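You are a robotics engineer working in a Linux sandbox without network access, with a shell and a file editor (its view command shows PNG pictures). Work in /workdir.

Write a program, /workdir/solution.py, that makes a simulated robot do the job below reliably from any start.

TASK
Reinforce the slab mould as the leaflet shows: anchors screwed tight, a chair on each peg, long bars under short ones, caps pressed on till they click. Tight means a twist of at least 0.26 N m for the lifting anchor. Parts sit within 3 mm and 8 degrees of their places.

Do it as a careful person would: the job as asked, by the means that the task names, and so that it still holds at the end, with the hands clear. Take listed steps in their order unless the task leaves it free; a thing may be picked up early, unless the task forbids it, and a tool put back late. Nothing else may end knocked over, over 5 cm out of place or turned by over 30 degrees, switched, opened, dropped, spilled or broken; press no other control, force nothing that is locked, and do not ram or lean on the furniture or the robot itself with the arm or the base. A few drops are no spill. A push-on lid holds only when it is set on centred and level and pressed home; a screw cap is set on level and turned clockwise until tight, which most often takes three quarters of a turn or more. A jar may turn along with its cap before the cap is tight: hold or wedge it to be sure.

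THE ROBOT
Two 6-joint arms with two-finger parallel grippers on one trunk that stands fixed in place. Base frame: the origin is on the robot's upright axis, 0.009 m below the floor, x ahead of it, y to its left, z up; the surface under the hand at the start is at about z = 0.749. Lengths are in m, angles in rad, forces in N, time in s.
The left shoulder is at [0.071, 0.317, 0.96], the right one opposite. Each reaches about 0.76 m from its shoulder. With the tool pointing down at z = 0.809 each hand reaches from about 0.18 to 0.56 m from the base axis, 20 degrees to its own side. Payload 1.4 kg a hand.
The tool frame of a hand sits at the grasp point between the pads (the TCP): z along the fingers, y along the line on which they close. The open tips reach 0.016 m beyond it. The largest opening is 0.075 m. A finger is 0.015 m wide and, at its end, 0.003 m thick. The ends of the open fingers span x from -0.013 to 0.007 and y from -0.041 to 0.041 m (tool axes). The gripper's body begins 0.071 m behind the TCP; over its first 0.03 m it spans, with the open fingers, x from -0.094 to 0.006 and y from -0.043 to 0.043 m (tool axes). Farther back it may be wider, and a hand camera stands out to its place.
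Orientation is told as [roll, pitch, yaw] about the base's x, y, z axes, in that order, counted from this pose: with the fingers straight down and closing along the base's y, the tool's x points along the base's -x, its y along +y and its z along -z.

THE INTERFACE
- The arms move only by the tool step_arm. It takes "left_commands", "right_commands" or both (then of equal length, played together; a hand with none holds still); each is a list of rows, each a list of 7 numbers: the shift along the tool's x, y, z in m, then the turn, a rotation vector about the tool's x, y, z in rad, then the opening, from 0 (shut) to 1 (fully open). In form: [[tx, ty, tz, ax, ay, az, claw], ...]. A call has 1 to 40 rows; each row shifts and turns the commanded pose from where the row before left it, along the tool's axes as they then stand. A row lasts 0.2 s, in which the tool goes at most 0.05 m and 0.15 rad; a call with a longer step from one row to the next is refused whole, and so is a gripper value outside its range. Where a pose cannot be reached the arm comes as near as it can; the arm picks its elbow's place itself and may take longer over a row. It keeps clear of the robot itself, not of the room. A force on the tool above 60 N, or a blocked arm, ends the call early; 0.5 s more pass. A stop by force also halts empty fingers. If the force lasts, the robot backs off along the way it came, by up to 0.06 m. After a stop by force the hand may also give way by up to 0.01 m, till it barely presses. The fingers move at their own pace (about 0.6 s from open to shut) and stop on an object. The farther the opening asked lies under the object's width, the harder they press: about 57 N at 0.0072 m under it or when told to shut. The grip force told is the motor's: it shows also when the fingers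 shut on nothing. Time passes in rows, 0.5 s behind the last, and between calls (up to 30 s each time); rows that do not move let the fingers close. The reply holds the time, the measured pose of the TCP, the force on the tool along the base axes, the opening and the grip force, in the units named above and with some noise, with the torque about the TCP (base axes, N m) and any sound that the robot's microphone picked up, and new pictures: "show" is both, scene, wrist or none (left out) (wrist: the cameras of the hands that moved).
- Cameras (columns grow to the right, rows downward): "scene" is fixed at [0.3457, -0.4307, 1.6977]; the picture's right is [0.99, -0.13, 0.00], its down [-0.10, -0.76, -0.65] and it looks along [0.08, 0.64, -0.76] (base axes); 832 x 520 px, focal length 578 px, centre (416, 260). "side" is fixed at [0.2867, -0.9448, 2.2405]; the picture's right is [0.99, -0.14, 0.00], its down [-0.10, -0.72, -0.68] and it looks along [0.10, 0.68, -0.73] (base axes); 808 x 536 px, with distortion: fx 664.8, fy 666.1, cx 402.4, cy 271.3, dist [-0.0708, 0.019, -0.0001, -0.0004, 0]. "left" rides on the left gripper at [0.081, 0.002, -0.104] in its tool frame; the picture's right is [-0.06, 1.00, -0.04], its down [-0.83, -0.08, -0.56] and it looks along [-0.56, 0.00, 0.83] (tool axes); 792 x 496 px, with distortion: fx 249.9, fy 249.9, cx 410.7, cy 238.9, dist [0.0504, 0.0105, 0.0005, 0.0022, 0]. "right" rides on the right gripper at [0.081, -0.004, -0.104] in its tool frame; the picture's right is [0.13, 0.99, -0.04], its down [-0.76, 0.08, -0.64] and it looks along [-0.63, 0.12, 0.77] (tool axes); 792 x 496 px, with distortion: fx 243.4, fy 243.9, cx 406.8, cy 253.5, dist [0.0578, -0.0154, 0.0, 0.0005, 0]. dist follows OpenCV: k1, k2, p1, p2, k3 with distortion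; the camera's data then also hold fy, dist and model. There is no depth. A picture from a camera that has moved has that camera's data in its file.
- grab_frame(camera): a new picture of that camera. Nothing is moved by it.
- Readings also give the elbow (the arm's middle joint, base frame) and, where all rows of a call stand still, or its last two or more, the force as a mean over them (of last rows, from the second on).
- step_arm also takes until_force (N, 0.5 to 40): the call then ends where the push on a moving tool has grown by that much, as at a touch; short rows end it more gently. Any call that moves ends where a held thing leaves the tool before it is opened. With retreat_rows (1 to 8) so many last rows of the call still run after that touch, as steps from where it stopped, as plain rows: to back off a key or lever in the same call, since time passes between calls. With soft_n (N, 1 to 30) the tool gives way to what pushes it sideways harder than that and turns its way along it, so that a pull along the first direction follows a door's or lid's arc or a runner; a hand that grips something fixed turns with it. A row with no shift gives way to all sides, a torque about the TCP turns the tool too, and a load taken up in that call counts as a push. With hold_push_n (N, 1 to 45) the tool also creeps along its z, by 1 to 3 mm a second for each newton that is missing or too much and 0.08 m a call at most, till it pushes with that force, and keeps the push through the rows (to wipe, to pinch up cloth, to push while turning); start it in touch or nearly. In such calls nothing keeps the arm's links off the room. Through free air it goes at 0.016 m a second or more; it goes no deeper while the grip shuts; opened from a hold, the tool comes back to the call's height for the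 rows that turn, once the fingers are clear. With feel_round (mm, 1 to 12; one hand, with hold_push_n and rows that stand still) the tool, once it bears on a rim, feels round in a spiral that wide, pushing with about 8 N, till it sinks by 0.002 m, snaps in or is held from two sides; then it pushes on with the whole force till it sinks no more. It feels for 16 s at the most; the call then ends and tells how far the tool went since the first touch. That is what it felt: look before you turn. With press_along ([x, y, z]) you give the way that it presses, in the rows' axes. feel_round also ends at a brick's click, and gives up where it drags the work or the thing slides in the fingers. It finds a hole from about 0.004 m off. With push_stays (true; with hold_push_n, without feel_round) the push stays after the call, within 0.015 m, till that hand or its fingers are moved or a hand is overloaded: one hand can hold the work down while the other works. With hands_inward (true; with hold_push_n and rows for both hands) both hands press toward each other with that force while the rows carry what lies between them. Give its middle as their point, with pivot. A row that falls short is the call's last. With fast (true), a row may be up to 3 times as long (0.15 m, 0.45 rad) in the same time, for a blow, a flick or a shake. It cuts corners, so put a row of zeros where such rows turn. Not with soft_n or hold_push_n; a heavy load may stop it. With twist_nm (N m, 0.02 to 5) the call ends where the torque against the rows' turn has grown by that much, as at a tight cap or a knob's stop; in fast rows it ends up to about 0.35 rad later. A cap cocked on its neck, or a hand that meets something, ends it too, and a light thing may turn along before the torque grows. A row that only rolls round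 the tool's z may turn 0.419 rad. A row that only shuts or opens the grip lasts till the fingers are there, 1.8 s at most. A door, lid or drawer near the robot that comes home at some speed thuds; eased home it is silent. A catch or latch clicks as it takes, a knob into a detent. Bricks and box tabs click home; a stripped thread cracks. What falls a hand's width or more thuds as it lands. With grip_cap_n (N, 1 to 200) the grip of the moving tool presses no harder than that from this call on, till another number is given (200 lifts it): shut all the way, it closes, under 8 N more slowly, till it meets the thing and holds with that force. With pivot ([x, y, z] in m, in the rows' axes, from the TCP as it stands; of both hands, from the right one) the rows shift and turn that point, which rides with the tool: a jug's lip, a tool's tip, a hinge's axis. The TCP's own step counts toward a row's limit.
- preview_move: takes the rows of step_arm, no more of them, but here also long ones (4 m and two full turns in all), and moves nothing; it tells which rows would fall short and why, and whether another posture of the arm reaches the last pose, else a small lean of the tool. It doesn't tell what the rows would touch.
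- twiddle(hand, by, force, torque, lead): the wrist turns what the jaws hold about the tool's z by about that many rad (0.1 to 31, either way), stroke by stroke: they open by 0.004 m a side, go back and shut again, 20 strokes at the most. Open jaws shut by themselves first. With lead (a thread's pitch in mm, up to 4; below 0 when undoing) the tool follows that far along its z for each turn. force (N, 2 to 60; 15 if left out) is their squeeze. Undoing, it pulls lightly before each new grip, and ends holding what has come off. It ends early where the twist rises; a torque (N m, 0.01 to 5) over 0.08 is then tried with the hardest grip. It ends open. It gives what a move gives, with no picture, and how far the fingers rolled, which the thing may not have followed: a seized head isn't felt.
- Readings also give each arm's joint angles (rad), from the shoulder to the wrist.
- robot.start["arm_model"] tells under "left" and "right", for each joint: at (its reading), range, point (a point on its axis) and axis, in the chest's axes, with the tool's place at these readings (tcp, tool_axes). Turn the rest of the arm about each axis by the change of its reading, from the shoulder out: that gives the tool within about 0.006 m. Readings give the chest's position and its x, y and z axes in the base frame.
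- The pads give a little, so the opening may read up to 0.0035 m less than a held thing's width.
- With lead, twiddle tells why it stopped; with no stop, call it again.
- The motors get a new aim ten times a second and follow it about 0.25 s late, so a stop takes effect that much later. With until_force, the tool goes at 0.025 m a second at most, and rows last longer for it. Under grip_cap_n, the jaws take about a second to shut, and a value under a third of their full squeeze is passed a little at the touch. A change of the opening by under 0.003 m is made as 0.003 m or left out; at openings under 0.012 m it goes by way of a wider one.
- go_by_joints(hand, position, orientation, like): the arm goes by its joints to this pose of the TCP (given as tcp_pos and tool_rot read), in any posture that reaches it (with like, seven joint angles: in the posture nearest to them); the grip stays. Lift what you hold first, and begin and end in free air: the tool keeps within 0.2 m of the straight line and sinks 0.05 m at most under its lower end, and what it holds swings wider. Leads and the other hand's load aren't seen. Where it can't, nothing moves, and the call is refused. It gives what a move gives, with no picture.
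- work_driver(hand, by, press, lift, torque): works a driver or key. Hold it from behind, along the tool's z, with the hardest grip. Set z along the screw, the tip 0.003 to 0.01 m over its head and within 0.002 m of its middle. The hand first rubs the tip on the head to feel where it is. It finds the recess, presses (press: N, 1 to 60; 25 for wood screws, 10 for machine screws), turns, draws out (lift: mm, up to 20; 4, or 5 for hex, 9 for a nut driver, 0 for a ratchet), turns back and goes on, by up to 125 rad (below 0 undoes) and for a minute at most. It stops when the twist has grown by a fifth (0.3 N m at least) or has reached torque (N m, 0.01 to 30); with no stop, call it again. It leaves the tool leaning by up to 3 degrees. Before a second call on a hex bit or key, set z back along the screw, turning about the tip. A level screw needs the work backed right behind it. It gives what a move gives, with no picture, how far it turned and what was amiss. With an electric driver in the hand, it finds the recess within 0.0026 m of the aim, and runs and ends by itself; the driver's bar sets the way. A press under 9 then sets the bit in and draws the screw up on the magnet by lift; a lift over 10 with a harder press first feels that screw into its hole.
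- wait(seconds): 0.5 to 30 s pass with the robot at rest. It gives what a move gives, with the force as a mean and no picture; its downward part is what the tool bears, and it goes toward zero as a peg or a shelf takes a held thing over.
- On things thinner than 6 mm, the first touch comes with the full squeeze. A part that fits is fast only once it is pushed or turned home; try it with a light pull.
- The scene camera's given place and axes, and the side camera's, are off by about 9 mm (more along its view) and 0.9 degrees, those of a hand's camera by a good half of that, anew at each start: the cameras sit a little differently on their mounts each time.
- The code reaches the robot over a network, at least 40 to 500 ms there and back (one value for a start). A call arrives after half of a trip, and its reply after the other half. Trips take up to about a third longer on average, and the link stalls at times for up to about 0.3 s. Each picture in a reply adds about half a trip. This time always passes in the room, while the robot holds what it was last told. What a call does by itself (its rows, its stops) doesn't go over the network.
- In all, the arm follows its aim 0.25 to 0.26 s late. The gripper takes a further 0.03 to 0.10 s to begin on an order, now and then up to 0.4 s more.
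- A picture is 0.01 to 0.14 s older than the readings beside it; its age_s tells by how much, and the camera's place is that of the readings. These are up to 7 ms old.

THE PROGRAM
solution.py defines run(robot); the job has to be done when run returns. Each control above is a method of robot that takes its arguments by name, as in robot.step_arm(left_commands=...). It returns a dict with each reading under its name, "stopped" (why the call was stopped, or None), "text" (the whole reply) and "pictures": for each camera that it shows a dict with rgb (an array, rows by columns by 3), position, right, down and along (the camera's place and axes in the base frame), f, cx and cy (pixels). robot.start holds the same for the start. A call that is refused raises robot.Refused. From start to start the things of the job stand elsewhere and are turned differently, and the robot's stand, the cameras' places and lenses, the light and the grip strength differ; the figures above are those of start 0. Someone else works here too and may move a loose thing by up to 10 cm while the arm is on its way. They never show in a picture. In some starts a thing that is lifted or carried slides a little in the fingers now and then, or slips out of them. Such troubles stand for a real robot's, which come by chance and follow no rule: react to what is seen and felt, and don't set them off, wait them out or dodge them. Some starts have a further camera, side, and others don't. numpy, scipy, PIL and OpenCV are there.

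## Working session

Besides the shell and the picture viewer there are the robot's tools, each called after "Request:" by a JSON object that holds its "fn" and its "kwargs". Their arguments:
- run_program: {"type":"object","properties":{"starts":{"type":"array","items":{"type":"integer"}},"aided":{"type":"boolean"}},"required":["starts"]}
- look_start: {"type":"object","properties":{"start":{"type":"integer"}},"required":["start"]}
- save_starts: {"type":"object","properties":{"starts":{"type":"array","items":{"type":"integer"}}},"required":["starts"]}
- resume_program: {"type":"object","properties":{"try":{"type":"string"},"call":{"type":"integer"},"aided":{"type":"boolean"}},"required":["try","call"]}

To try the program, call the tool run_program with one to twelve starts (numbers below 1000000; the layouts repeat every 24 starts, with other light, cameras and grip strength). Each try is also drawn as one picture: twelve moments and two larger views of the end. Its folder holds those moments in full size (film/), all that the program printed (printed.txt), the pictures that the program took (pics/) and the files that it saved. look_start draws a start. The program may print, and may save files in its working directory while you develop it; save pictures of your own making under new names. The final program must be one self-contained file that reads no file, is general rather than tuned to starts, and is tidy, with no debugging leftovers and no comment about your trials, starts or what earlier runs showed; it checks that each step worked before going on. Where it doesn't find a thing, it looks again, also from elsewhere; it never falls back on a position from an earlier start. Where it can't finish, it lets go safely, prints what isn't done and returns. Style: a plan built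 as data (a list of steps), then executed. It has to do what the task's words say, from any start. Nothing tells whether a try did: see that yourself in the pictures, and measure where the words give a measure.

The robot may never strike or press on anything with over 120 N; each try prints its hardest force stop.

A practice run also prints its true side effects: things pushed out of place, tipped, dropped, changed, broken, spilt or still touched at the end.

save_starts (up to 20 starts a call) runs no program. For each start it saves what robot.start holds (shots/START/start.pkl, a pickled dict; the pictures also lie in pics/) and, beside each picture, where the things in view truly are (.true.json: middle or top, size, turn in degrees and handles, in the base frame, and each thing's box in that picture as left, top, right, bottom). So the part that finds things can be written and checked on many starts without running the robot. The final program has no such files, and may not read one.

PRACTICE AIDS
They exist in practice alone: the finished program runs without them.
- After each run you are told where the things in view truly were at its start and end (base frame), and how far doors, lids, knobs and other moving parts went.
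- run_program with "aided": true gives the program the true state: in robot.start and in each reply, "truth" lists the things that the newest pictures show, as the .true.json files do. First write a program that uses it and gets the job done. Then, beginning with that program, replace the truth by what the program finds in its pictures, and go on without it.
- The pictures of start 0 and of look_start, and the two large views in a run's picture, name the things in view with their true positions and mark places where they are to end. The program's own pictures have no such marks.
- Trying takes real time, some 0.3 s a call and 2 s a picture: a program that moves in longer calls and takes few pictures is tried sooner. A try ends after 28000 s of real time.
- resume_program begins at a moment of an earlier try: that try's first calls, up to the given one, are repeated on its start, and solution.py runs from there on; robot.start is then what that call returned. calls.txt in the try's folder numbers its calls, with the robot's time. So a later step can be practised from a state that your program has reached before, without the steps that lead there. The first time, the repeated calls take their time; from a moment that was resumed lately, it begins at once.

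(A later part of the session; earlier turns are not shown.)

```bash
cd /workdir && ls && wc -l src/* && cat build.sh && cat src/s1_geometry.py src/s2_arms.py
```

```text
__pycache__
build.sh
dev
last.sh
n.sh
old
pics
runs
shots
solution.py
src
start0
v
  119 src/s1_geometry.py
  178 src/s2_arms.py
  147 src/s3_view.py
  197 src/s4_calibration.py
  192 src/s5_things.py
  236 src/s6_finding.py
  141 src/s7_moving.py
  155 src/s8a_planning.py
  316 src/s8b_hands.py
  170 src/s9_job.py
   55 src/z_debug.py
 1906 total
#!/bin/bash
# build.sh [final] | [resume RUN CALL [UNTIL]] | [until N] | [extra files]
cd /workdir; cat src/s[0-9]*.py > dev/sol.py
if [ "$1" = final ]; then grep -v "# DEBUG" dev/sol.py > solution.py
else cat dev/sol.py src/z_debug.py > solution.py
  if [ "$1" = resume ]; then printf "_G.update(resume='/workdir/runs/%s/state_%04d.pkl', until=%s)\n" $2 $3 ${4:-99} >> solution.py
  elif [ "$1" = until ]; then echo "_G['until']=$2" >> solution.py
  elif [ -n "$1" ]; then cat $@ >> solution.py; fi
fi
printf "\ndef note(*a): pass\ndef show(*a): pass\n" >> dev/sol.py; python3 -m py_compile solution.py
"""Reinforce the slab mould: anchors, chairs, long bars, short bars, caps.

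The hand cameras survey the bench and calibrate the arms. The job is then laid out as a list
of steps. Each step plans its grasps and regrasps, seats one part and checks the result.
Lengths are in metres, angles in radians, and poses are 4 x 4 matrices.
"""
import itertools
from dataclasses import dataclass, field, replace
from functools import cached_property

import cv2
import numpy as np
from numpy.linalg import inv, norm
from scipy.linalg import block_diag
from scipy.spatial import ConvexHull
from scipy.spatial.transform import Rotation

PI = np.pi
MM = 0.001
UP = np.array([0.0, 0.0, 1.0])


class Trouble(Exception):
    """An action did not have the effect that it should have had."""


class Lost(Trouble):
    """A part is not where it was thought to be."""

    def __init__(self, part):
        super().__init__(f"the {part.kind.name} is not where it was")
        self.part = part


# ---------------------------------------------------------------------------- geometry

def turn(axis, angle):
    """Rotations about coordinate axis 0, 1 or 2."""
    out = np.tile(np.eye(4), np.shape(angle) + (1, 1))
    i, j = (axis + 1) % 3, (axis + 2) % 3
    out[..., i, i] = out[..., j, j] = np.cos(angle)
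    out[..., j, i] = np.sin(angle)
    out[..., i, j] = -out[..., j, i]
    return out


def shift(x=0.0, y=0.0, z=0.0):
    """Translations."""
    offset = np.stack(np.broadcast_arrays(x, y, z), -1)
    out = np.tile(np.eye(4), offset.shape[:-1] + (1, 1))
    out[..., :3, 3] = offset
    return out


def frame(position, axes):
    out = shift(*position)
    out[:3, :3] = axes
    return out


def nudged(pose, step):
    """The pose shifted by step[:3] and turned about its own origin by step[3:]."""
    spin = cv2.Rodrigues(np.array(step[3:], float))[0]
    return frame(pose[:3, 3] + step[:3], spin @ pose[:3, :3])


def difference(pose, target):
    """The step that nudges pose onto target."""
    spin = Rotation.from_matrix(target[:3, :3] @ pose[:3, :3].T).as_rotvec()
    return np.r_[target[:3, 3] - pose[:3, 3], spin]


def apply(pose, points):
    """Points moved by one pose, or a list of points moved by each of several poses."""
    if pose.ndim == 2:
        return np.asarray(points) @ pose[:3, :3].T + pose[:3, 3]
    return points @ np.swapaxes(pose[..., :3, :3], -1, -2) + pose[..., None, :3, 3]


def unit(vectors):
    return vectors / np.maximum(norm(vectors, axis=-1, keepdims=True), 1e-12)


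def wrap(angle, period=2 * PI):
    return (angle + period / 2) % period - period / 2


def heading(vector):
    return np.arctan2(vector[..., 1], vector[..., 0])


def grid(*axes):
    """All combinations of the values given, one to a row."""
    return np.stack(np.meshgrid(*axes, indexing="ij"), -1).reshape(-1, len(axes))


def slopes(function, x, steps):
    """Jacobian of a function by forward differences."""
    here = function(x)
    return np.stack([(function(x + e * s) - here) / s for e, s in zip(np.eye(len(x)), steps)], -1)


def fit_plane(points, tolerance, accept):
    """Point, normal and members of the best-filled plane whose normal is acceptable."""
    if len(points) < 12:
        return None
    a, b, c = points[np.random.default_rng(0).integers(len(points), size=(3, 600))]
    normals = unit(np.cross(b - a, c - a))
    members = np.abs(points @ normals.T - (a * normals).sum(1)) < tolerance
    members = members[:, np.argmax(members.sum(0) * accept(normals))]
    for _ in range(5):
        if members.sum() < 12:
            return None
        centre = points[members].mean(0)
        normal = np.linalg.svd(points[members] - centre, full_matrices=False)[2][2]
        members = np.abs((points - centre) @ normal) < tolerance
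    return centre, normal * np.sign(normal[2]), members


# ---------------------------------------------------------------------------- arms

SHOULDERS = {"left": shift(0.06, 0.3, 0.96), "right": shift(0.06, -0.3, 0.96)}
SHOULDER_OUT, UPPER_ARM, FOREARM, WRIST_LINK = 0.02, 0.264, (0.245, 0.0, 0.06), 0.074
WRIST_TO_TCP = np.array([0.044, 0.0, 0.1664])
WRIST_TO_WEIGHT = 0.066
JOINT_LOW = np.array([-2.0, -1.536, 0.24, -1.536, -1.536, -2.059])
JOINT_HIGH = np.array([2.0, 2.059, 3.054, 1.536, 1.536, 2.059])
STIFFNESS = np.array([80.0, 80.0, 80.0, 10.0, 10.0, 10.0])
BACKLASH = np.array([2.5, 0.7, 0.3, 0.3, 1.0, 0.9]) * 1e-3
FRICTION = np.array([4.5, 12.5, 7.5, 7.5, 5.0, 5.5]) * 1e-3
BIAS_LIMIT = np.array([10, 25, 20, 40, 35, 25]) * 1e-3
SAG = np.array([0.0, 0.017, 0.02, 0.085, 0.135, 0.0])
FULL_GAP = 0.075


def forward(joints):
    """Tool poses in the shoulder's frame."""
    q = np.moveaxis(np.asarray(joints, float), -1, 0)
    return (turn(2, q[0]) @ shift(SHOULDER_OUT) @ turn(1, q[1]) @ shift(z=UPPER_ARM)
            @ turn(1, q[2] - PI / 2) @ shift(*FOREARM) @ turn(1, q[3]) @ shift(WRIST_LINK)
            @ turn(2, q[4]) @ turn(0, q[5]) @ turn(1, PI / 2) @ shift(*WRIST_TO_TCP))


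def inverse(poses):
    """Joint angles for tool poses in the shoulder's frame; NaN where out of reach."""
    axes = poses[..., :3, :3]
    wrist = poses[..., :3, 3] - axes @ WRIST_TO_TCP
    swing = heading(wrist)
    m = turn(2, -swing)[..., :3, :3] @ axes @ turn(1, -PI / 2)[:3, :3]
    pitch = np.arctan2(-m[..., 2, 0], m[..., 0, 0])
    out = norm(wrist[..., :2], axis=-1) - SHOULDER_OUT - WRIST_LINK * np.cos(pitch)
    up = wrist[..., 2] + WRIST_LINK * np.sin(pitch)
    fore = norm(FOREARM)
    cosine = (out ** 2 + up ** 2 - UPPER_ARM ** 2 - fore ** 2) / (2 * UPPER_ARM * fore)
    bend = np.arccos(np.where(np.abs(cosine) <= 1, cosine, np.nan))
    lift = np.arctan2(out, up) - np.arctan2(fore * np.sin(bend), UPPER_ARM + fore * cosine)
    elbow = bend + np.arctan2(FOREARM[2], FOREARM[0])
    return np.stack([swing, lift, elbow, pitch - lift - elbow + PI / 2,
                     np.arcsin(np.clip(m[..., 1, 0], -1, 1)),
                     np.arctan2(-m[..., 1, 2], m[..., 1, 1])], -1)


def levers(joints):
    """The levers on which the hand's weight bends the second to the fifth joint."""
    _, lift, elbow, wrist, sway, _ = np.moveaxis(joints, -1, 0)
    pitch = lift + elbow + wrist - PI / 2
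    hand = (WRIST_LINK + WRIST_TO_WEIGHT * np.cos(sway)) * np.cos(pitch)
    fore = hand + FOREARM[0] * np.sin(lift + elbow) - FOREARM[2] * np.cos(lift + elbow)
    return np.stack([0 * lift, fore + UPPER_ARM * np.sin(lift), fore, hand,
                     -WRIST_TO_WEIGHT * np.sin(sway) * np.sin(pitch), 0 * lift], -1)


def joint_room(joints):
    """How far the joints stay from their limits; negative where they can't be taken."""
    room = np.minimum(joints - JOINT_LOW, JOINT_HIGH - joints).min(-1)
    return np.nan_to_num(room, nan=-1.0)


def jacobian(joints, point):
    """How a frame that rides with the tool moves with each joint."""
    poses = forward(joints + np.eye(7, 6) * 1e-5) @ point
    return np.stack([difference(poses[6], pose) for pose in poses[:6]], 1) * 1e5


def camera_pose(picture):
    axes = np.stack([picture[key] for key in ("right", "down", "along")], 1)
    return frame(picture["position"], Rotation.from_matrix(axes).as_matrix())


class Arm:
    """One arm: its readings, its commanded pose and its calibration."""

    def __init__(self, name, reply):
        self.name = name
        self.base, self.drift = SHOULDERS[name], np.eye(4)
        self.offsets, self.sag = np.zeros(6), SAG
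        self.links = self.bracket = None
        self.read(reply)
        self.command = self.motors
        self.opening = self.gap
        self.bias = np.zeros(6)
        self.balance = np.ones(3, np.float32)
        self.held = self.hold = self.lens = None
        self.mount = self.bracket = inv(self.base @ forward(self.motors)) @ camera_pose(reply["pictures"][name])

    def read(self, reply):
        position, orientation, self.force, self.torque, self.gap = (
            np.array(reply[f"{self.name}_{key}"], float)[()]
            for key in ("tcp_pos", "tool_rot", "wrist_force", "wrist_torque", "finger_gap"))
        axes = Rotation.from_euler("xyz", orientation).as_matrix() * [-1, 1, -1]
        if self.bracket is not None and self.name in (reply.get("pictures") or ()):
            axes = (camera_pose(reply["pictures"][self.name]) @ inv(self.bracket))[:3, :3]
        self.angles = list(reply[f"{self.name}_joint angles"])
        self.motors = self.joints_as_read(frame(position, axes))
        last = self.motors if self.links is None else self.links
        self.links = np.clip(last, self.motors - BACKLASH, self.motors + BACKLASH)

    def joints_as_read(self, pose):
        """The pose is read more finely than the angles, but says little of a straight arm."""
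        joints = inverse(inv(SHOULDERS[self.name]) @ pose)
        if joints[2] > 0.33:
            return joints
        swing, lift, _, elbow, pitch = self.angles[:5]
        return np.r_[joints[0], lift, elbow, pitch, joints[4:]]

    @property
    def tool(self):
        return self.pose_at(self.links)

    def bent(self, joints):
        return joints + self.offsets + self.sag * levers(joints + self.offsets)

    def pose_at(self, joints):
        return self.drift @ self.base @ forward(self.bent(joints))

    def joints_for(self, poses):
        joints = inverse(inv(self.drift @ self.base) @ poses)
        return joints - self.offsets - self.sag * levers(joints - self.sag * levers(joints))

    def rows_along(self, path, pace):
        """Rows that take the commanded pose through a list of joint angles."""
        rows, claw = [], float(np.clip(self.opening / FULL_GAP, 0, 1))
        for joints in path:
            probe = forward(np.linspace(self.command, joints, 9))
            steps = np.array([difference(a, b) for a, b in zip(probe, probe[1:])]) * 8
            count = max(norm(steps[:, :3], axis=1).max() / 0.042, norm(steps[:, 3:], axis=1).max() / 0.135)
            poses = forward(np.linspace(self.command, joints, int(count / pace) + 2))
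            rows += [[*difference(np.eye(4), step).tolist(), claw] for step in inv(poses[:-1]) @ poses[1:]]
            self.command = np.array(joints, float)
        return rows


class Rig:
    """The link to the robot."""

    def __init__(self, robot):
        self.robot = robot
        self.arms = [Arm(name, robot.start) for name in SHOULDERS]
        self.heard = ""

    @property
    def carrier(self):
        return next((arm for arm in self.arms if arm.held), None)

    def read(self, reply):
        self.heard += "".join(line for line in reply["text"].splitlines() if line.startswith("heard"))
        for arm in self.arms:
            arm.read(reply)

    def play(self, paths, pace=1.0, rest=0, look=False, **options):
        """Play a joint path for each arm given. Returns why it stopped early, and the views."""
        rows = {arm: arm.rows_along(path, pace) for arm, path in paths.items()}
        count = max(map(len, rows.values())) + rest + 2 * look
        for own in rows.values():
            own += [[0.0] * 6 + own[-1][6:]] * (count - len(own))
        for first in range(0, count, 40):
            commands = {f"{arm.name}_commands": own[first:first + 40] for arm, own in rows.items()}
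            show = "wrist" if look and first + 40 >= count else "none"
            reply = self.robot.step_arm(**commands, show=show, **options)
            self.read(reply)
            if reply["stopped"] or "commanded pose" in reply["text"] or "out of reach" in reply["text"]:
                for arm in self.arms:
                    self.command(arm, arm.motors)
                return reply["stopped"] or "it fell short", []
        return None, [View(arm, reply["pictures"][arm.name]) for arm in paths if look]

    def command(self, arm, joints):
        """Give an arm its commanded pose anew, since the small errors of the rows add up."""
        arm.command, pose = joints, SHOULDERS[arm.name] @ forward(joints)
        orientation = Rotation.from_matrix(pose[:3, :3] * [-1, 1, -1]).as_euler("xyz")
        try:
            self.read(self.robot.go_by_joints(hand=arm.name, position=pose[:3, 3].tolist(),
                                              orientation=orientation.tolist(), like=arm.angles))
        except self.robot.Refused:
            pass
```

```bash
cd /workdir && cat src/s3_view.py src/s4_calibration.py
```

```text
# ---------------------------------------------------------------------------- pictures

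TRUNK = grid([-0.2, 0.16], [-0.43, 0.43], [0.8, 0.86])
HAND_BODY = grid([-94, 6], [-43, 43], [-101, -71]) * MM
FINGER = np.vstack([grid([-8, 6.7], [0, 3], [16]), grid([-92, 8.6], [0, 25.5], [-59, -71])]) * MM
FINGER_AS_SEEN = [np.vstack([grid([-6, 6.7], [0, 2.6], [16]), grid([-26, 7.4], [0, 6.5], [-10])]) * MM,
                  np.vstack([grid([-26, 7.4], [0, 6.5], [-10]) * MM, FINGER[4:]])]


def both_fingers(points, gap):
    return [(points + [0, gap / 2, 0]) * [1, side, 1] for side in (-1, 1)]


def sample(image, pixels, smooth=True):
    """Values of an image at any array of pixel places; zero outside of it."""
    flat = pixels.reshape(-1, 2).astype(np.float32)
    padded = np.pad(flat, ((0, 512 - len(flat) % 512), (0, 0))).reshape(-1, 512, 2)
    values = cv2.remap(image, padded, None, cv2.INTER_LINEAR if smooth else cv2.INTER_NEAREST)
    return values.reshape(-1, *image.shape[2:])[:len(flat)].reshape(pixels.shape[:-1] + image.shape[2:])


def blur(image, sigma):
    return cv2.GaussianBlur(np.asarray(image, np.float32), (0, 0), sigma)


def grow(image, radius):
    size = 2 * int(round(radius)) + 1
    return cv2.dilate(image, cv2.getStructuringElement(cv2.MORPH_ELLIPSE, (size, size)))


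def tint(colour, a, b):
    """Balance of two colour channels, which light and shade leave much the same."""
    return (colour[..., a] - colour[..., b]) / (colour[..., a] + colour[..., b] + 12)


class View:
    """An undistorted picture from a hand's camera, with the posture in which it was taken."""

    def __init__(self, arm, picture):
        self.arm, self.joints, self.gap = arm, arm.links, arm.gap
        self.focus, self.centre = picture["f"], np.array([picture["cx"], picture["cy"]]) - 0.5
        lens, ideal = (np.array([[self.focus, 0, self.centre[0]], [0, fy, self.centre[1]], [0, 0, 1]])
                       for fy in (picture.get("fy", self.focus), self.focus))
        rgb = np.ascontiguousarray(picture["rgb"], np.uint8)
        maps = cv2.initUndistortRectifyMap(lens, np.array(picture.get("dist", np.zeros(5)), float), None, ideal,
                                           rgb.shape[1::-1], cv2.CV_32FC1)
        self.rgb = cv2.remap(rgb, *maps, cv2.INTER_CUBIC, borderMode=cv2.BORDER_REPLICATE)
        self.border = 1 - cv2.remap(np.ones(rgb.shape[:2], np.uint8), *maps, cv2.INTER_NEAREST)
        self.place(np.zeros(6))

    def place(self, slack):
        """Set the camera's pose: where the joints put it, nudged by some slack."""
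        self.slack = slack
        self.pose = nudged(self.arm.pose_at(self.joints) @ self.arm.mount, slack)
        self.tool = self.pose @ inv(self.arm.mount)
        self.eye = self.pose[:3, 3]
        self.__dict__.pop("clear", None)

    def project(self, points, pose=None):
        local = apply(inv(self.pose if pose is None else pose), points)
        depth = local[..., 2:]
        return np.where(depth > 0.005, local[..., :2] / np.maximum(depth, 0.005), 50) * self.focus + self.centre

    def colour(self, pixels):
        return sample(self.rgb, pixels) * self.arm.balance

    def rim(self, piece):
        """The corners of a convex piece that lie on its outline, in order."""
        depth = (piece - self.eye) @ self.pose[:3, 2] - 0.01
        ahead = depth > 0
        if not ahead.any():
            return piece[:1]
        share = (depth[ahead, None] / (depth[ahead, None] - depth[~ahead]))[..., None]
        cuts = piece[ahead, None] * (1 - share) + piece[~ahead] * share
        piece = np.vstack([piece[ahead], cuts.reshape(-1, 3)])
        return piece[cv2.convexHull(self.project(piece).astype(np.float32), returnPoints=False).ravel()]

    def cover(self, pieces):
        """Mask of the pixels that some convex pieces fill."""
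        mask = np.zeros(self.rgb.shape[:2], np.uint8)
        for piece in pieces:
            cv2.fillConvexPoly(mask, np.round(self.project(self.rim(piece)) * 16).astype(np.int32), 1, shift=4)
        return mask

    @cached_property
    def hand(self):
        """Mask of the pixels that the hand fills or that lie beyond the picture."""
        pieces = [HAND_BODY * [1, 1.25, 1] + [0.004, 0, 0.004], HAND_BODY - [0, 0, 0.03]]
        pieces += [finger for piece in FINGER_AS_SEEN for finger in both_fingers(piece, self.gap)]
        return self.cover([apply(self.tool, piece) for piece in pieces]) | self.border

    @cached_property
    def clear(self):
        """Mask of the pixels that neither the hand nor the trunk hides."""
        return 1 - (grow(self.hand, 3) | grow(self.cover([TRUNK]), 6))

    def outline(self, pieces, mask):
        """Points along the joint outline of convex pieces, within a mask, with their outward normals."""
        points, normals, rims = [], [], [self.rim(piece) for piece in pieces]
        for rim in rims:
            sides = np.roll(rim, -1, 0) - rim
            ends = np.cumsum(norm(sides, axis=1))
            along = np.arange(0, ends[-1], 1.5 * norm(rim - self.eye, axis=1).mean() / self.focus)
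            side = np.searchsorted(ends, along, "right")
            points.append(rim[side] + sides[side] - unit(sides[side]) * (ends[side] - along)[:, None])
            normals.append(unit(self.project(rim + sides) - self.project(rim))[side, ::-1] * [1, -1])
        points, normals = np.vstack(points), np.vstack(normals)
        beside = self.project(points) + np.multiply.outer([-1.5, 1.4, 2.5], normals)
        free = sample(mask, beside, False).all(0) & ~sample(self.cover(rims), beside[1:], False).any(0)
        return points[free], normals[free]

    def corners(self, rays, count):
        """SIFT features of the picture redrawn along the given world rays."""
        pixels = self.project(self.eye + rays)
        image = sample(self.rgb.astype(np.float32) @ np.float32([0.15, 0.3, 0.55]), pixels).astype(np.uint8)
        mask = 1 - grow(1 - sample(self.clear, pixels, smooth=False), 9)
        points, codes = cv2.SIFT_create(count, contrastThreshold=0.008).detectAndCompute(image, mask)
        if len(points) < 5:
            return np.zeros((5, 3)), np.zeros((5, 128), np.float32)
        found = sample(rays.astype(np.float32), np.array([point.pt for point in points]) - 0.25)
        return unit(found) @ self.pose[:3, :3], np.sqrt(codes / codes.sum(1, keepdims=True))

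    @cached_property
    def features(self):
        """Features as seen straight down and as seen all round: camera rays and their codes."""
        v, u = np.mgrid[-500:500, -500:500] / 300
        below = np.stack([u, -v, -np.ones_like(u)], -1)
        v, u = np.mgrid[-100:300, -940:940] / 300
        around = np.stack([np.cos(u), -np.sin(u), -v], -1)
        return [self.corners(below, 2200), self.corners(around, 1200)]


def edge_offsets(profiles, offsets, strength):
    """Where each profile rises most steeply, and by how much it rises there."""
    rise = strength(np.gradient(cv2.GaussianBlur(profiles.astype(np.float32), (25, 1), 2.5), axis=1) * 10)
    peaks = (rise >= np.roll(rise, 1, 1)) & (rise >= np.roll(rise, -1, 1))
    merit = rise * peaks * (1 - 0.5 * (offsets / offsets[-9]) ** 2)
    best = merit[:, 8:-8].argmax(1) + 8
    return offsets[best], (rise * peaks)[np.arange(len(best)), best]


def across(pixels, normals, span):
    """Offsets and pixel places along each normal, four to a pixel."""
    offsets = np.arange(-4 * round(span) - 8, 4 * round(span) + 9) / 4
    return offsets, pixels[:, None] + normals[:, None] * offsets[:, None]


# ---------------------------------------------------------------------------- calibration

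SURVEY = np.array([(0.0, 0.0, 1.7, 1.44, 0.0, 0.0), (0.75, 0.5, 1.1, 1.35, 0.0, 0.3),
                   (0.5, 0.8, 0.7, 1.3, 0.25, -1.6), (0.9, 0.05, 1.7, 1.35, -0.2, 1.5),
                   (0.1, 0.5, 1.1, 1.35, 0.0, 1.7), (-0.1, 0.35, 1.6, 1.4, 0.1, -1.0),
                   (-0.75, 0.5, 1.1, 1.35, 0.0, -0.3), (-0.5, 0.8, 0.7, 1.3, -0.25, 1.6),
                   (-0.9, 0.05, 1.7, 1.35, 0.2, -1.5)])
OFFSET_SPREAD = np.array([15, 12, 12, 50, 50, 60]) * 1e-3
BASE_SPREAD = np.array([3, 3, 3, 15, 15, 2]) * 1e-3
MOUNT_SPREAD = np.array([5, 5, 5, 15, 15, 15]) * 1e-3
SAG_SPREAD = np.array([1, 5, 15, 30, 50, 1]) * 1e-3
SLACK_SPREAD = np.array([0.4, 0.4, 0.4, 1.2, 1.2, 1.2]) * 1e-3


def finger_edges(gap):
    """Curves along the fingers that the camera sees against the background, with their sides."""
    z = np.arange(14.0, -57, -1)
    thick = np.interp(-z, [-15, -10, -5, 0, 5, 10, 20, 30, 40, 50, 57],
                      [2.62, 3.51, 4.31, 5.08, 5.93, 6.52, 10.05, 14.08, 17.96, 21.77, 23.53])
    outer = np.c_[np.interp(-z, [-16, 60], [6.7, 8.6]), thick, z]
    z = np.arange(13.0, -20, -1)
    back = np.interp(-z, [-14, -8, 0, 10, 20], [-7.4, -13.0, -19.5, -25.7, -32.3])
    inner = np.c_[back, np.full_like(z, 0.13), z]
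    tip = grid([6.5], np.linspace(0.5, 1.5, 4), [16])
    return [(curve, side * sense) for line, sense in ((outer, 1), (inner, -1), (tip, 1))
            for curve, side in zip(both_fingers(line * MM, gap), (-1, 1))]


def fit_mount(arm, views):
    """Place the camera on the hand by the open fingers' outline, and balance its colours by their grey.

    Returns the camera's pose in the tool's frame, and how firmly that is known.
    """
    lens, curves = views[0], finger_edges(FULL_GAP)
    points = np.vstack([curve for curve, _ in curves])
    faces = np.vstack(both_fingers(grid([8], np.arange(8, 16), np.arange(-68, -52)) * MM, FULL_GAP))
    step = np.zeros(6)
    for span in (30, 25, 20, 14, 10, 7, 5, 4, 3, 3, 3):
        mount = nudged(arm.mount, step)
        grey = np.mean([np.median(sample(view.rgb, lens.project(faces, mount)), 0) + 1.0 for view in views], 0)
        arm.balance = (grey.mean() / grey).astype(np.float32)
        warmth = np.sort([view.rgb @ (arm.balance * np.float32([1, 0, -1])) for view in views], 0)
        warmth = warmth[len(views) // 3:].mean(0)
        normals = np.vstack([side * unit(np.gradient(lens.project(curve, mount), axis=0))[:, ::-1] * [1, -1]
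                             for curve, side in curves])
        offsets, pixels = across(lens.project(points, mount), normals, span)
        profiles = sample(warmth, pixels)
        miss, rise = edge_offsets(profiles, offsets, lambda r: r * (np.roll(profiles, 8, 1) < 14))
        slope = slopes(lambda x: (lens.project(points, nudged(arm.mount, x)) * normals).sum(1), step, [1e-5] * 6)
        weights = (rise > 8) / (1 + (4 * miss / span) ** 2) / (0.5 + span / 10) ** 2
        weight = slope.T @ (slope * weights[:, None]) + np.diag(MOUNT_SPREAD ** -2)
        step = step + np.linalg.solve(weight, slope.T @ (weights * miss) - step / MOUNT_SPREAD ** 2)
    return nudged(arm.mount, step), inv(inv(weight) + np.diag((0.3 * SLACK_SPREAD) ** 2))


def cross_matrix(vectors):
    return np.cross(np.eye(3), vectors[..., None, :])


class Calibration:
    """Fits both arms to features that their cameras see from many postures."""

    def __init__(self, arms, views):
        self.arms, self.views, self.links = arms, [], {}
        self.mounts = [fit_mount(arm, [view for view in views if view.arm is arm]) for arm in arms]
        for arm, (mount, _) in zip(arms, self.mounts):
            arm.mount = mount
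        for view in views:
            view.place(view.slack)
            view.arm.lens = view
            self.add(view)

    def root(self, feature):
        while self.links.setdefault(feature, feature) != feature:
            feature = self.links[feature]
        return feature

    def add(self, view):
        for number, other in enumerate(self.views):
            if norm(view.eye - other.eye) > 0.6:
                continue
            pairs, rays = [], []
            for sort, ((a, a_codes), (b, b_codes)) in enumerate(zip(view.features, other.features)):
                likeness, rows = a_codes @ b_codes.T, np.arange(len(a))
                match = likeness.argmax(1)
                best = likeness[rows, match]
                mutual = best >= likeness.max(0)[match]
                likeness[rows, match] = 0
                for k in rows[mutual & (1 - best < 0.58 * (1 - likeness.max(1)))]:
                    pairs.append(((len(self.views), sort, k), (number, sort, match[k])))
                    rays.append((a[k, :2] / a[k, 2], b[match[k], :2] / b[match[k], 2]))
            if len(pairs) < 18:
                continue
            a, b = np.swapaxes(rays, 0, 1).copy()
            agreed = cv2.findEssentialMat(a, b, np.eye(3), cv2.RANSAC, 0.999, 0.004)[1]
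            if agreed is not None and agreed.sum() >= 12:
                for first, second in itertools.compress(pairs, agreed.ravel()):
                    self.links[self.root(first)] = self.root(second)
        self.views.append(view)

    def sightings(self):
        """Rough points, and for each sighting of one: the view, the point and the camera's ray."""
        tracks, points, seen = {}, [], []
        for feature in list(self.links):
            tracks.setdefault(self.root(feature), []).append(feature)
        for track in tracks.values():
            numbers = [feature[0] for feature in track]
            if len(track) < 3 or len(set(numbers)) < len(track):
                continue
            rays = np.array([self.views[n].features[sort][0][k] for n, sort, k in track])
            poses = np.array([self.views[n].pose for n in numbers])
            world = np.einsum("nij,nj->ni", poses[:, :3, :3], rays)
            flat = np.eye(3) - world[:, :, None] * world[:, None]
            point = np.linalg.solve(flat.sum(0) + 1e-9 * np.eye(3), np.einsum("nij,nj->i", flat, poses[:, :3, 3]))
            towards = point - poses[:, :3, 3]
            if (unit(towards) * world).sum(1).min() > 0.98 and 0.07 < norm(towards, axis=1).min() < 1.6:
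                seen += [(n, len(points), ray) for n, ray in zip(numbers, rays)]
                points.append(point)
        if len(points) < 40:
            raise Trouble("the cameras show too little to find the bench by")
        return (np.array(points), *map(np.array, zip(*seen)))

    def camera_slopes(self):
        """How each camera moves with its arm's offsets, base, mount and sag, and with its own slack."""
        out = np.eye(6 * len(self.views), 48 + 6 * len(self.views), 48)
        for n, view in enumerate(self.views):
            arm, by_base = view.arm, np.eye(6)
            by_base[:3, 3:] = -cross_matrix(view.eye - arm.base[:3, 3])
            by_joints = jacobian(arm.bent(view.joints), arm.mount)
            first = 24 * self.arms.index(arm)
            out[6 * n:6 * n + 6, first:first + 24] = np.hstack([
                by_joints, by_base, np.kron(np.eye(2), view.tool[:3, :3]), by_joints * levers(view.joints)])
        return out

    def prior(self):
        """How firmly each unknown is held to zero. A view that is far off is held less firmly."""
        blocks = []
        for _, weight in self.mounts:
            blocks += [np.diag(np.r_[OFFSET_SPREAD, BASE_SPREAD] ** -2), weight, np.diag(SAG_SPREAD ** -2)]
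        for view in self.views:
            blocks.append(np.diag(SLACK_SPREAD ** -2) * min(1, 6 / (1 + norm(view.slack / SLACK_SPREAD) ** 2)))
        return block_diag(*blocks)

    def solve(self):
        """Bundle adjustment. Returns the points that came out well."""
        points, cameras, owners, rays = self.sightings()
        count = len(self.views)
        for tolerance in np.maximum(0.08 * 0.7 ** np.arange(22), 0.002):
            poses = np.array([view.pose for view in self.views])[cameras]
            towards = points[owners] - poses[:, :3, 3]
            expected, seen = unit(towards), np.einsum("nij,nj->ni", poses[:, :3, :3], rays)
            miss = expected - seen
            weights = (500 / np.sqrt(1 + (miss ** 2).sum(1) / tolerance ** 2))[:, None, None]
            by_point = weights * (np.eye(3) - expected[:, :, None] * expected[:, None])
            by_point /= norm(towards, axis=1)[:, None, None]
            rows = np.concatenate([-by_point, weights * cross_matrix(seen), by_point, -weights * miss[..., None]], 2)
            products = np.swapaxes(rows, 1, 2) @ rows
            of_camera, of_point = np.zeros((count, 6, 10)), np.zeros((len(points), 3, 10))
            np.add.at(of_camera, cameras, products[:, :6])
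            np.add.at(of_point, owners, products[:, 6:9])
            coupling = np.zeros((len(points), 3, count, 6))
            coupling[owners, :, cameras] = products[:, 6:9, :6]
            spread = inv(of_point[..., 6:9] + 100 * np.eye(3))
            follow = (spread @ coupling.reshape(len(points), 3, -1)).reshape(-1, 6 * count)
            reduced = -coupling.reshape(-1, 6 * count).T @ follow
            reduced.reshape(count, 6, count, 6)[range(count), :, range(count)] += of_camera[..., :6]
            pull = of_camera[..., 9].ravel() - follow.T @ of_point[..., 9].ravel()
            state = [np.r_[arm.offsets, difference(SHOULDERS[arm.name], arm.base), difference(mount, arm.mount),
                           arm.sag - SAG] for arm, (mount, _) in zip(self.arms, self.mounts)]
            state += [view.slack for view in self.views]
            slope, prior = self.camera_slopes(), self.prior()
            step = np.linalg.solve(slope.T @ reduced @ slope + prior, slope.T @ pull - prior @ np.concatenate(state))
            points = points + (spread @ of_point[..., 9:])[..., 0] - (follow @ (slope @ step)).reshape(-1, 3)
            for arm, own in zip(self.arms, step[:48].reshape(2, 4, 6)):
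                arm.offsets, arm.sag = arm.offsets + own[0], arm.sag + own[3]
                arm.base, arm.mount = nudged(arm.base, own[1]), nudged(arm.mount, own[2])
            for view, own in zip(self.views, step[48:].reshape(-1, 6)):
                view.place(view.slack + own)
        self.stats = (len(points), np.median(norm(miss, axis=1)), np.bincount(cameras[norm(miss, axis=1) < 0.004], minlength=count))  # DEBUG
        agreed = np.bincount(owners, norm(miss, axis=1) < 0.004) >= 3
        return self.level(points[agreed & (np.trace(spread, axis1=1, axis2=2) < 0.004 ** 2)])

    def level(self, points):
        """Turn the whole frame so that the bench top is level."""
        low = points[(np.abs(points[:, 2] - 0.75) < 0.05) & (norm(points[:, :2] - [0.45, 0], axis=1) < 0.8)]
        plane = fit_plane(low, 0.002, lambda normals: np.abs(normals[:, 2]) > 0.995)
        if plane is None:
            raise Trouble("the bench top was not found")
        centre, normal, _ = plane
        change = nudged(shift(*centre), np.r_[0, 0, 0, np.cross(normal, UP)]) @ shift(*-centre)
        for arm in self.arms:
            arm.base = change @ arm.base
        for view in self.views:
            view.place(view.slack)
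        return apply(change, points)
```

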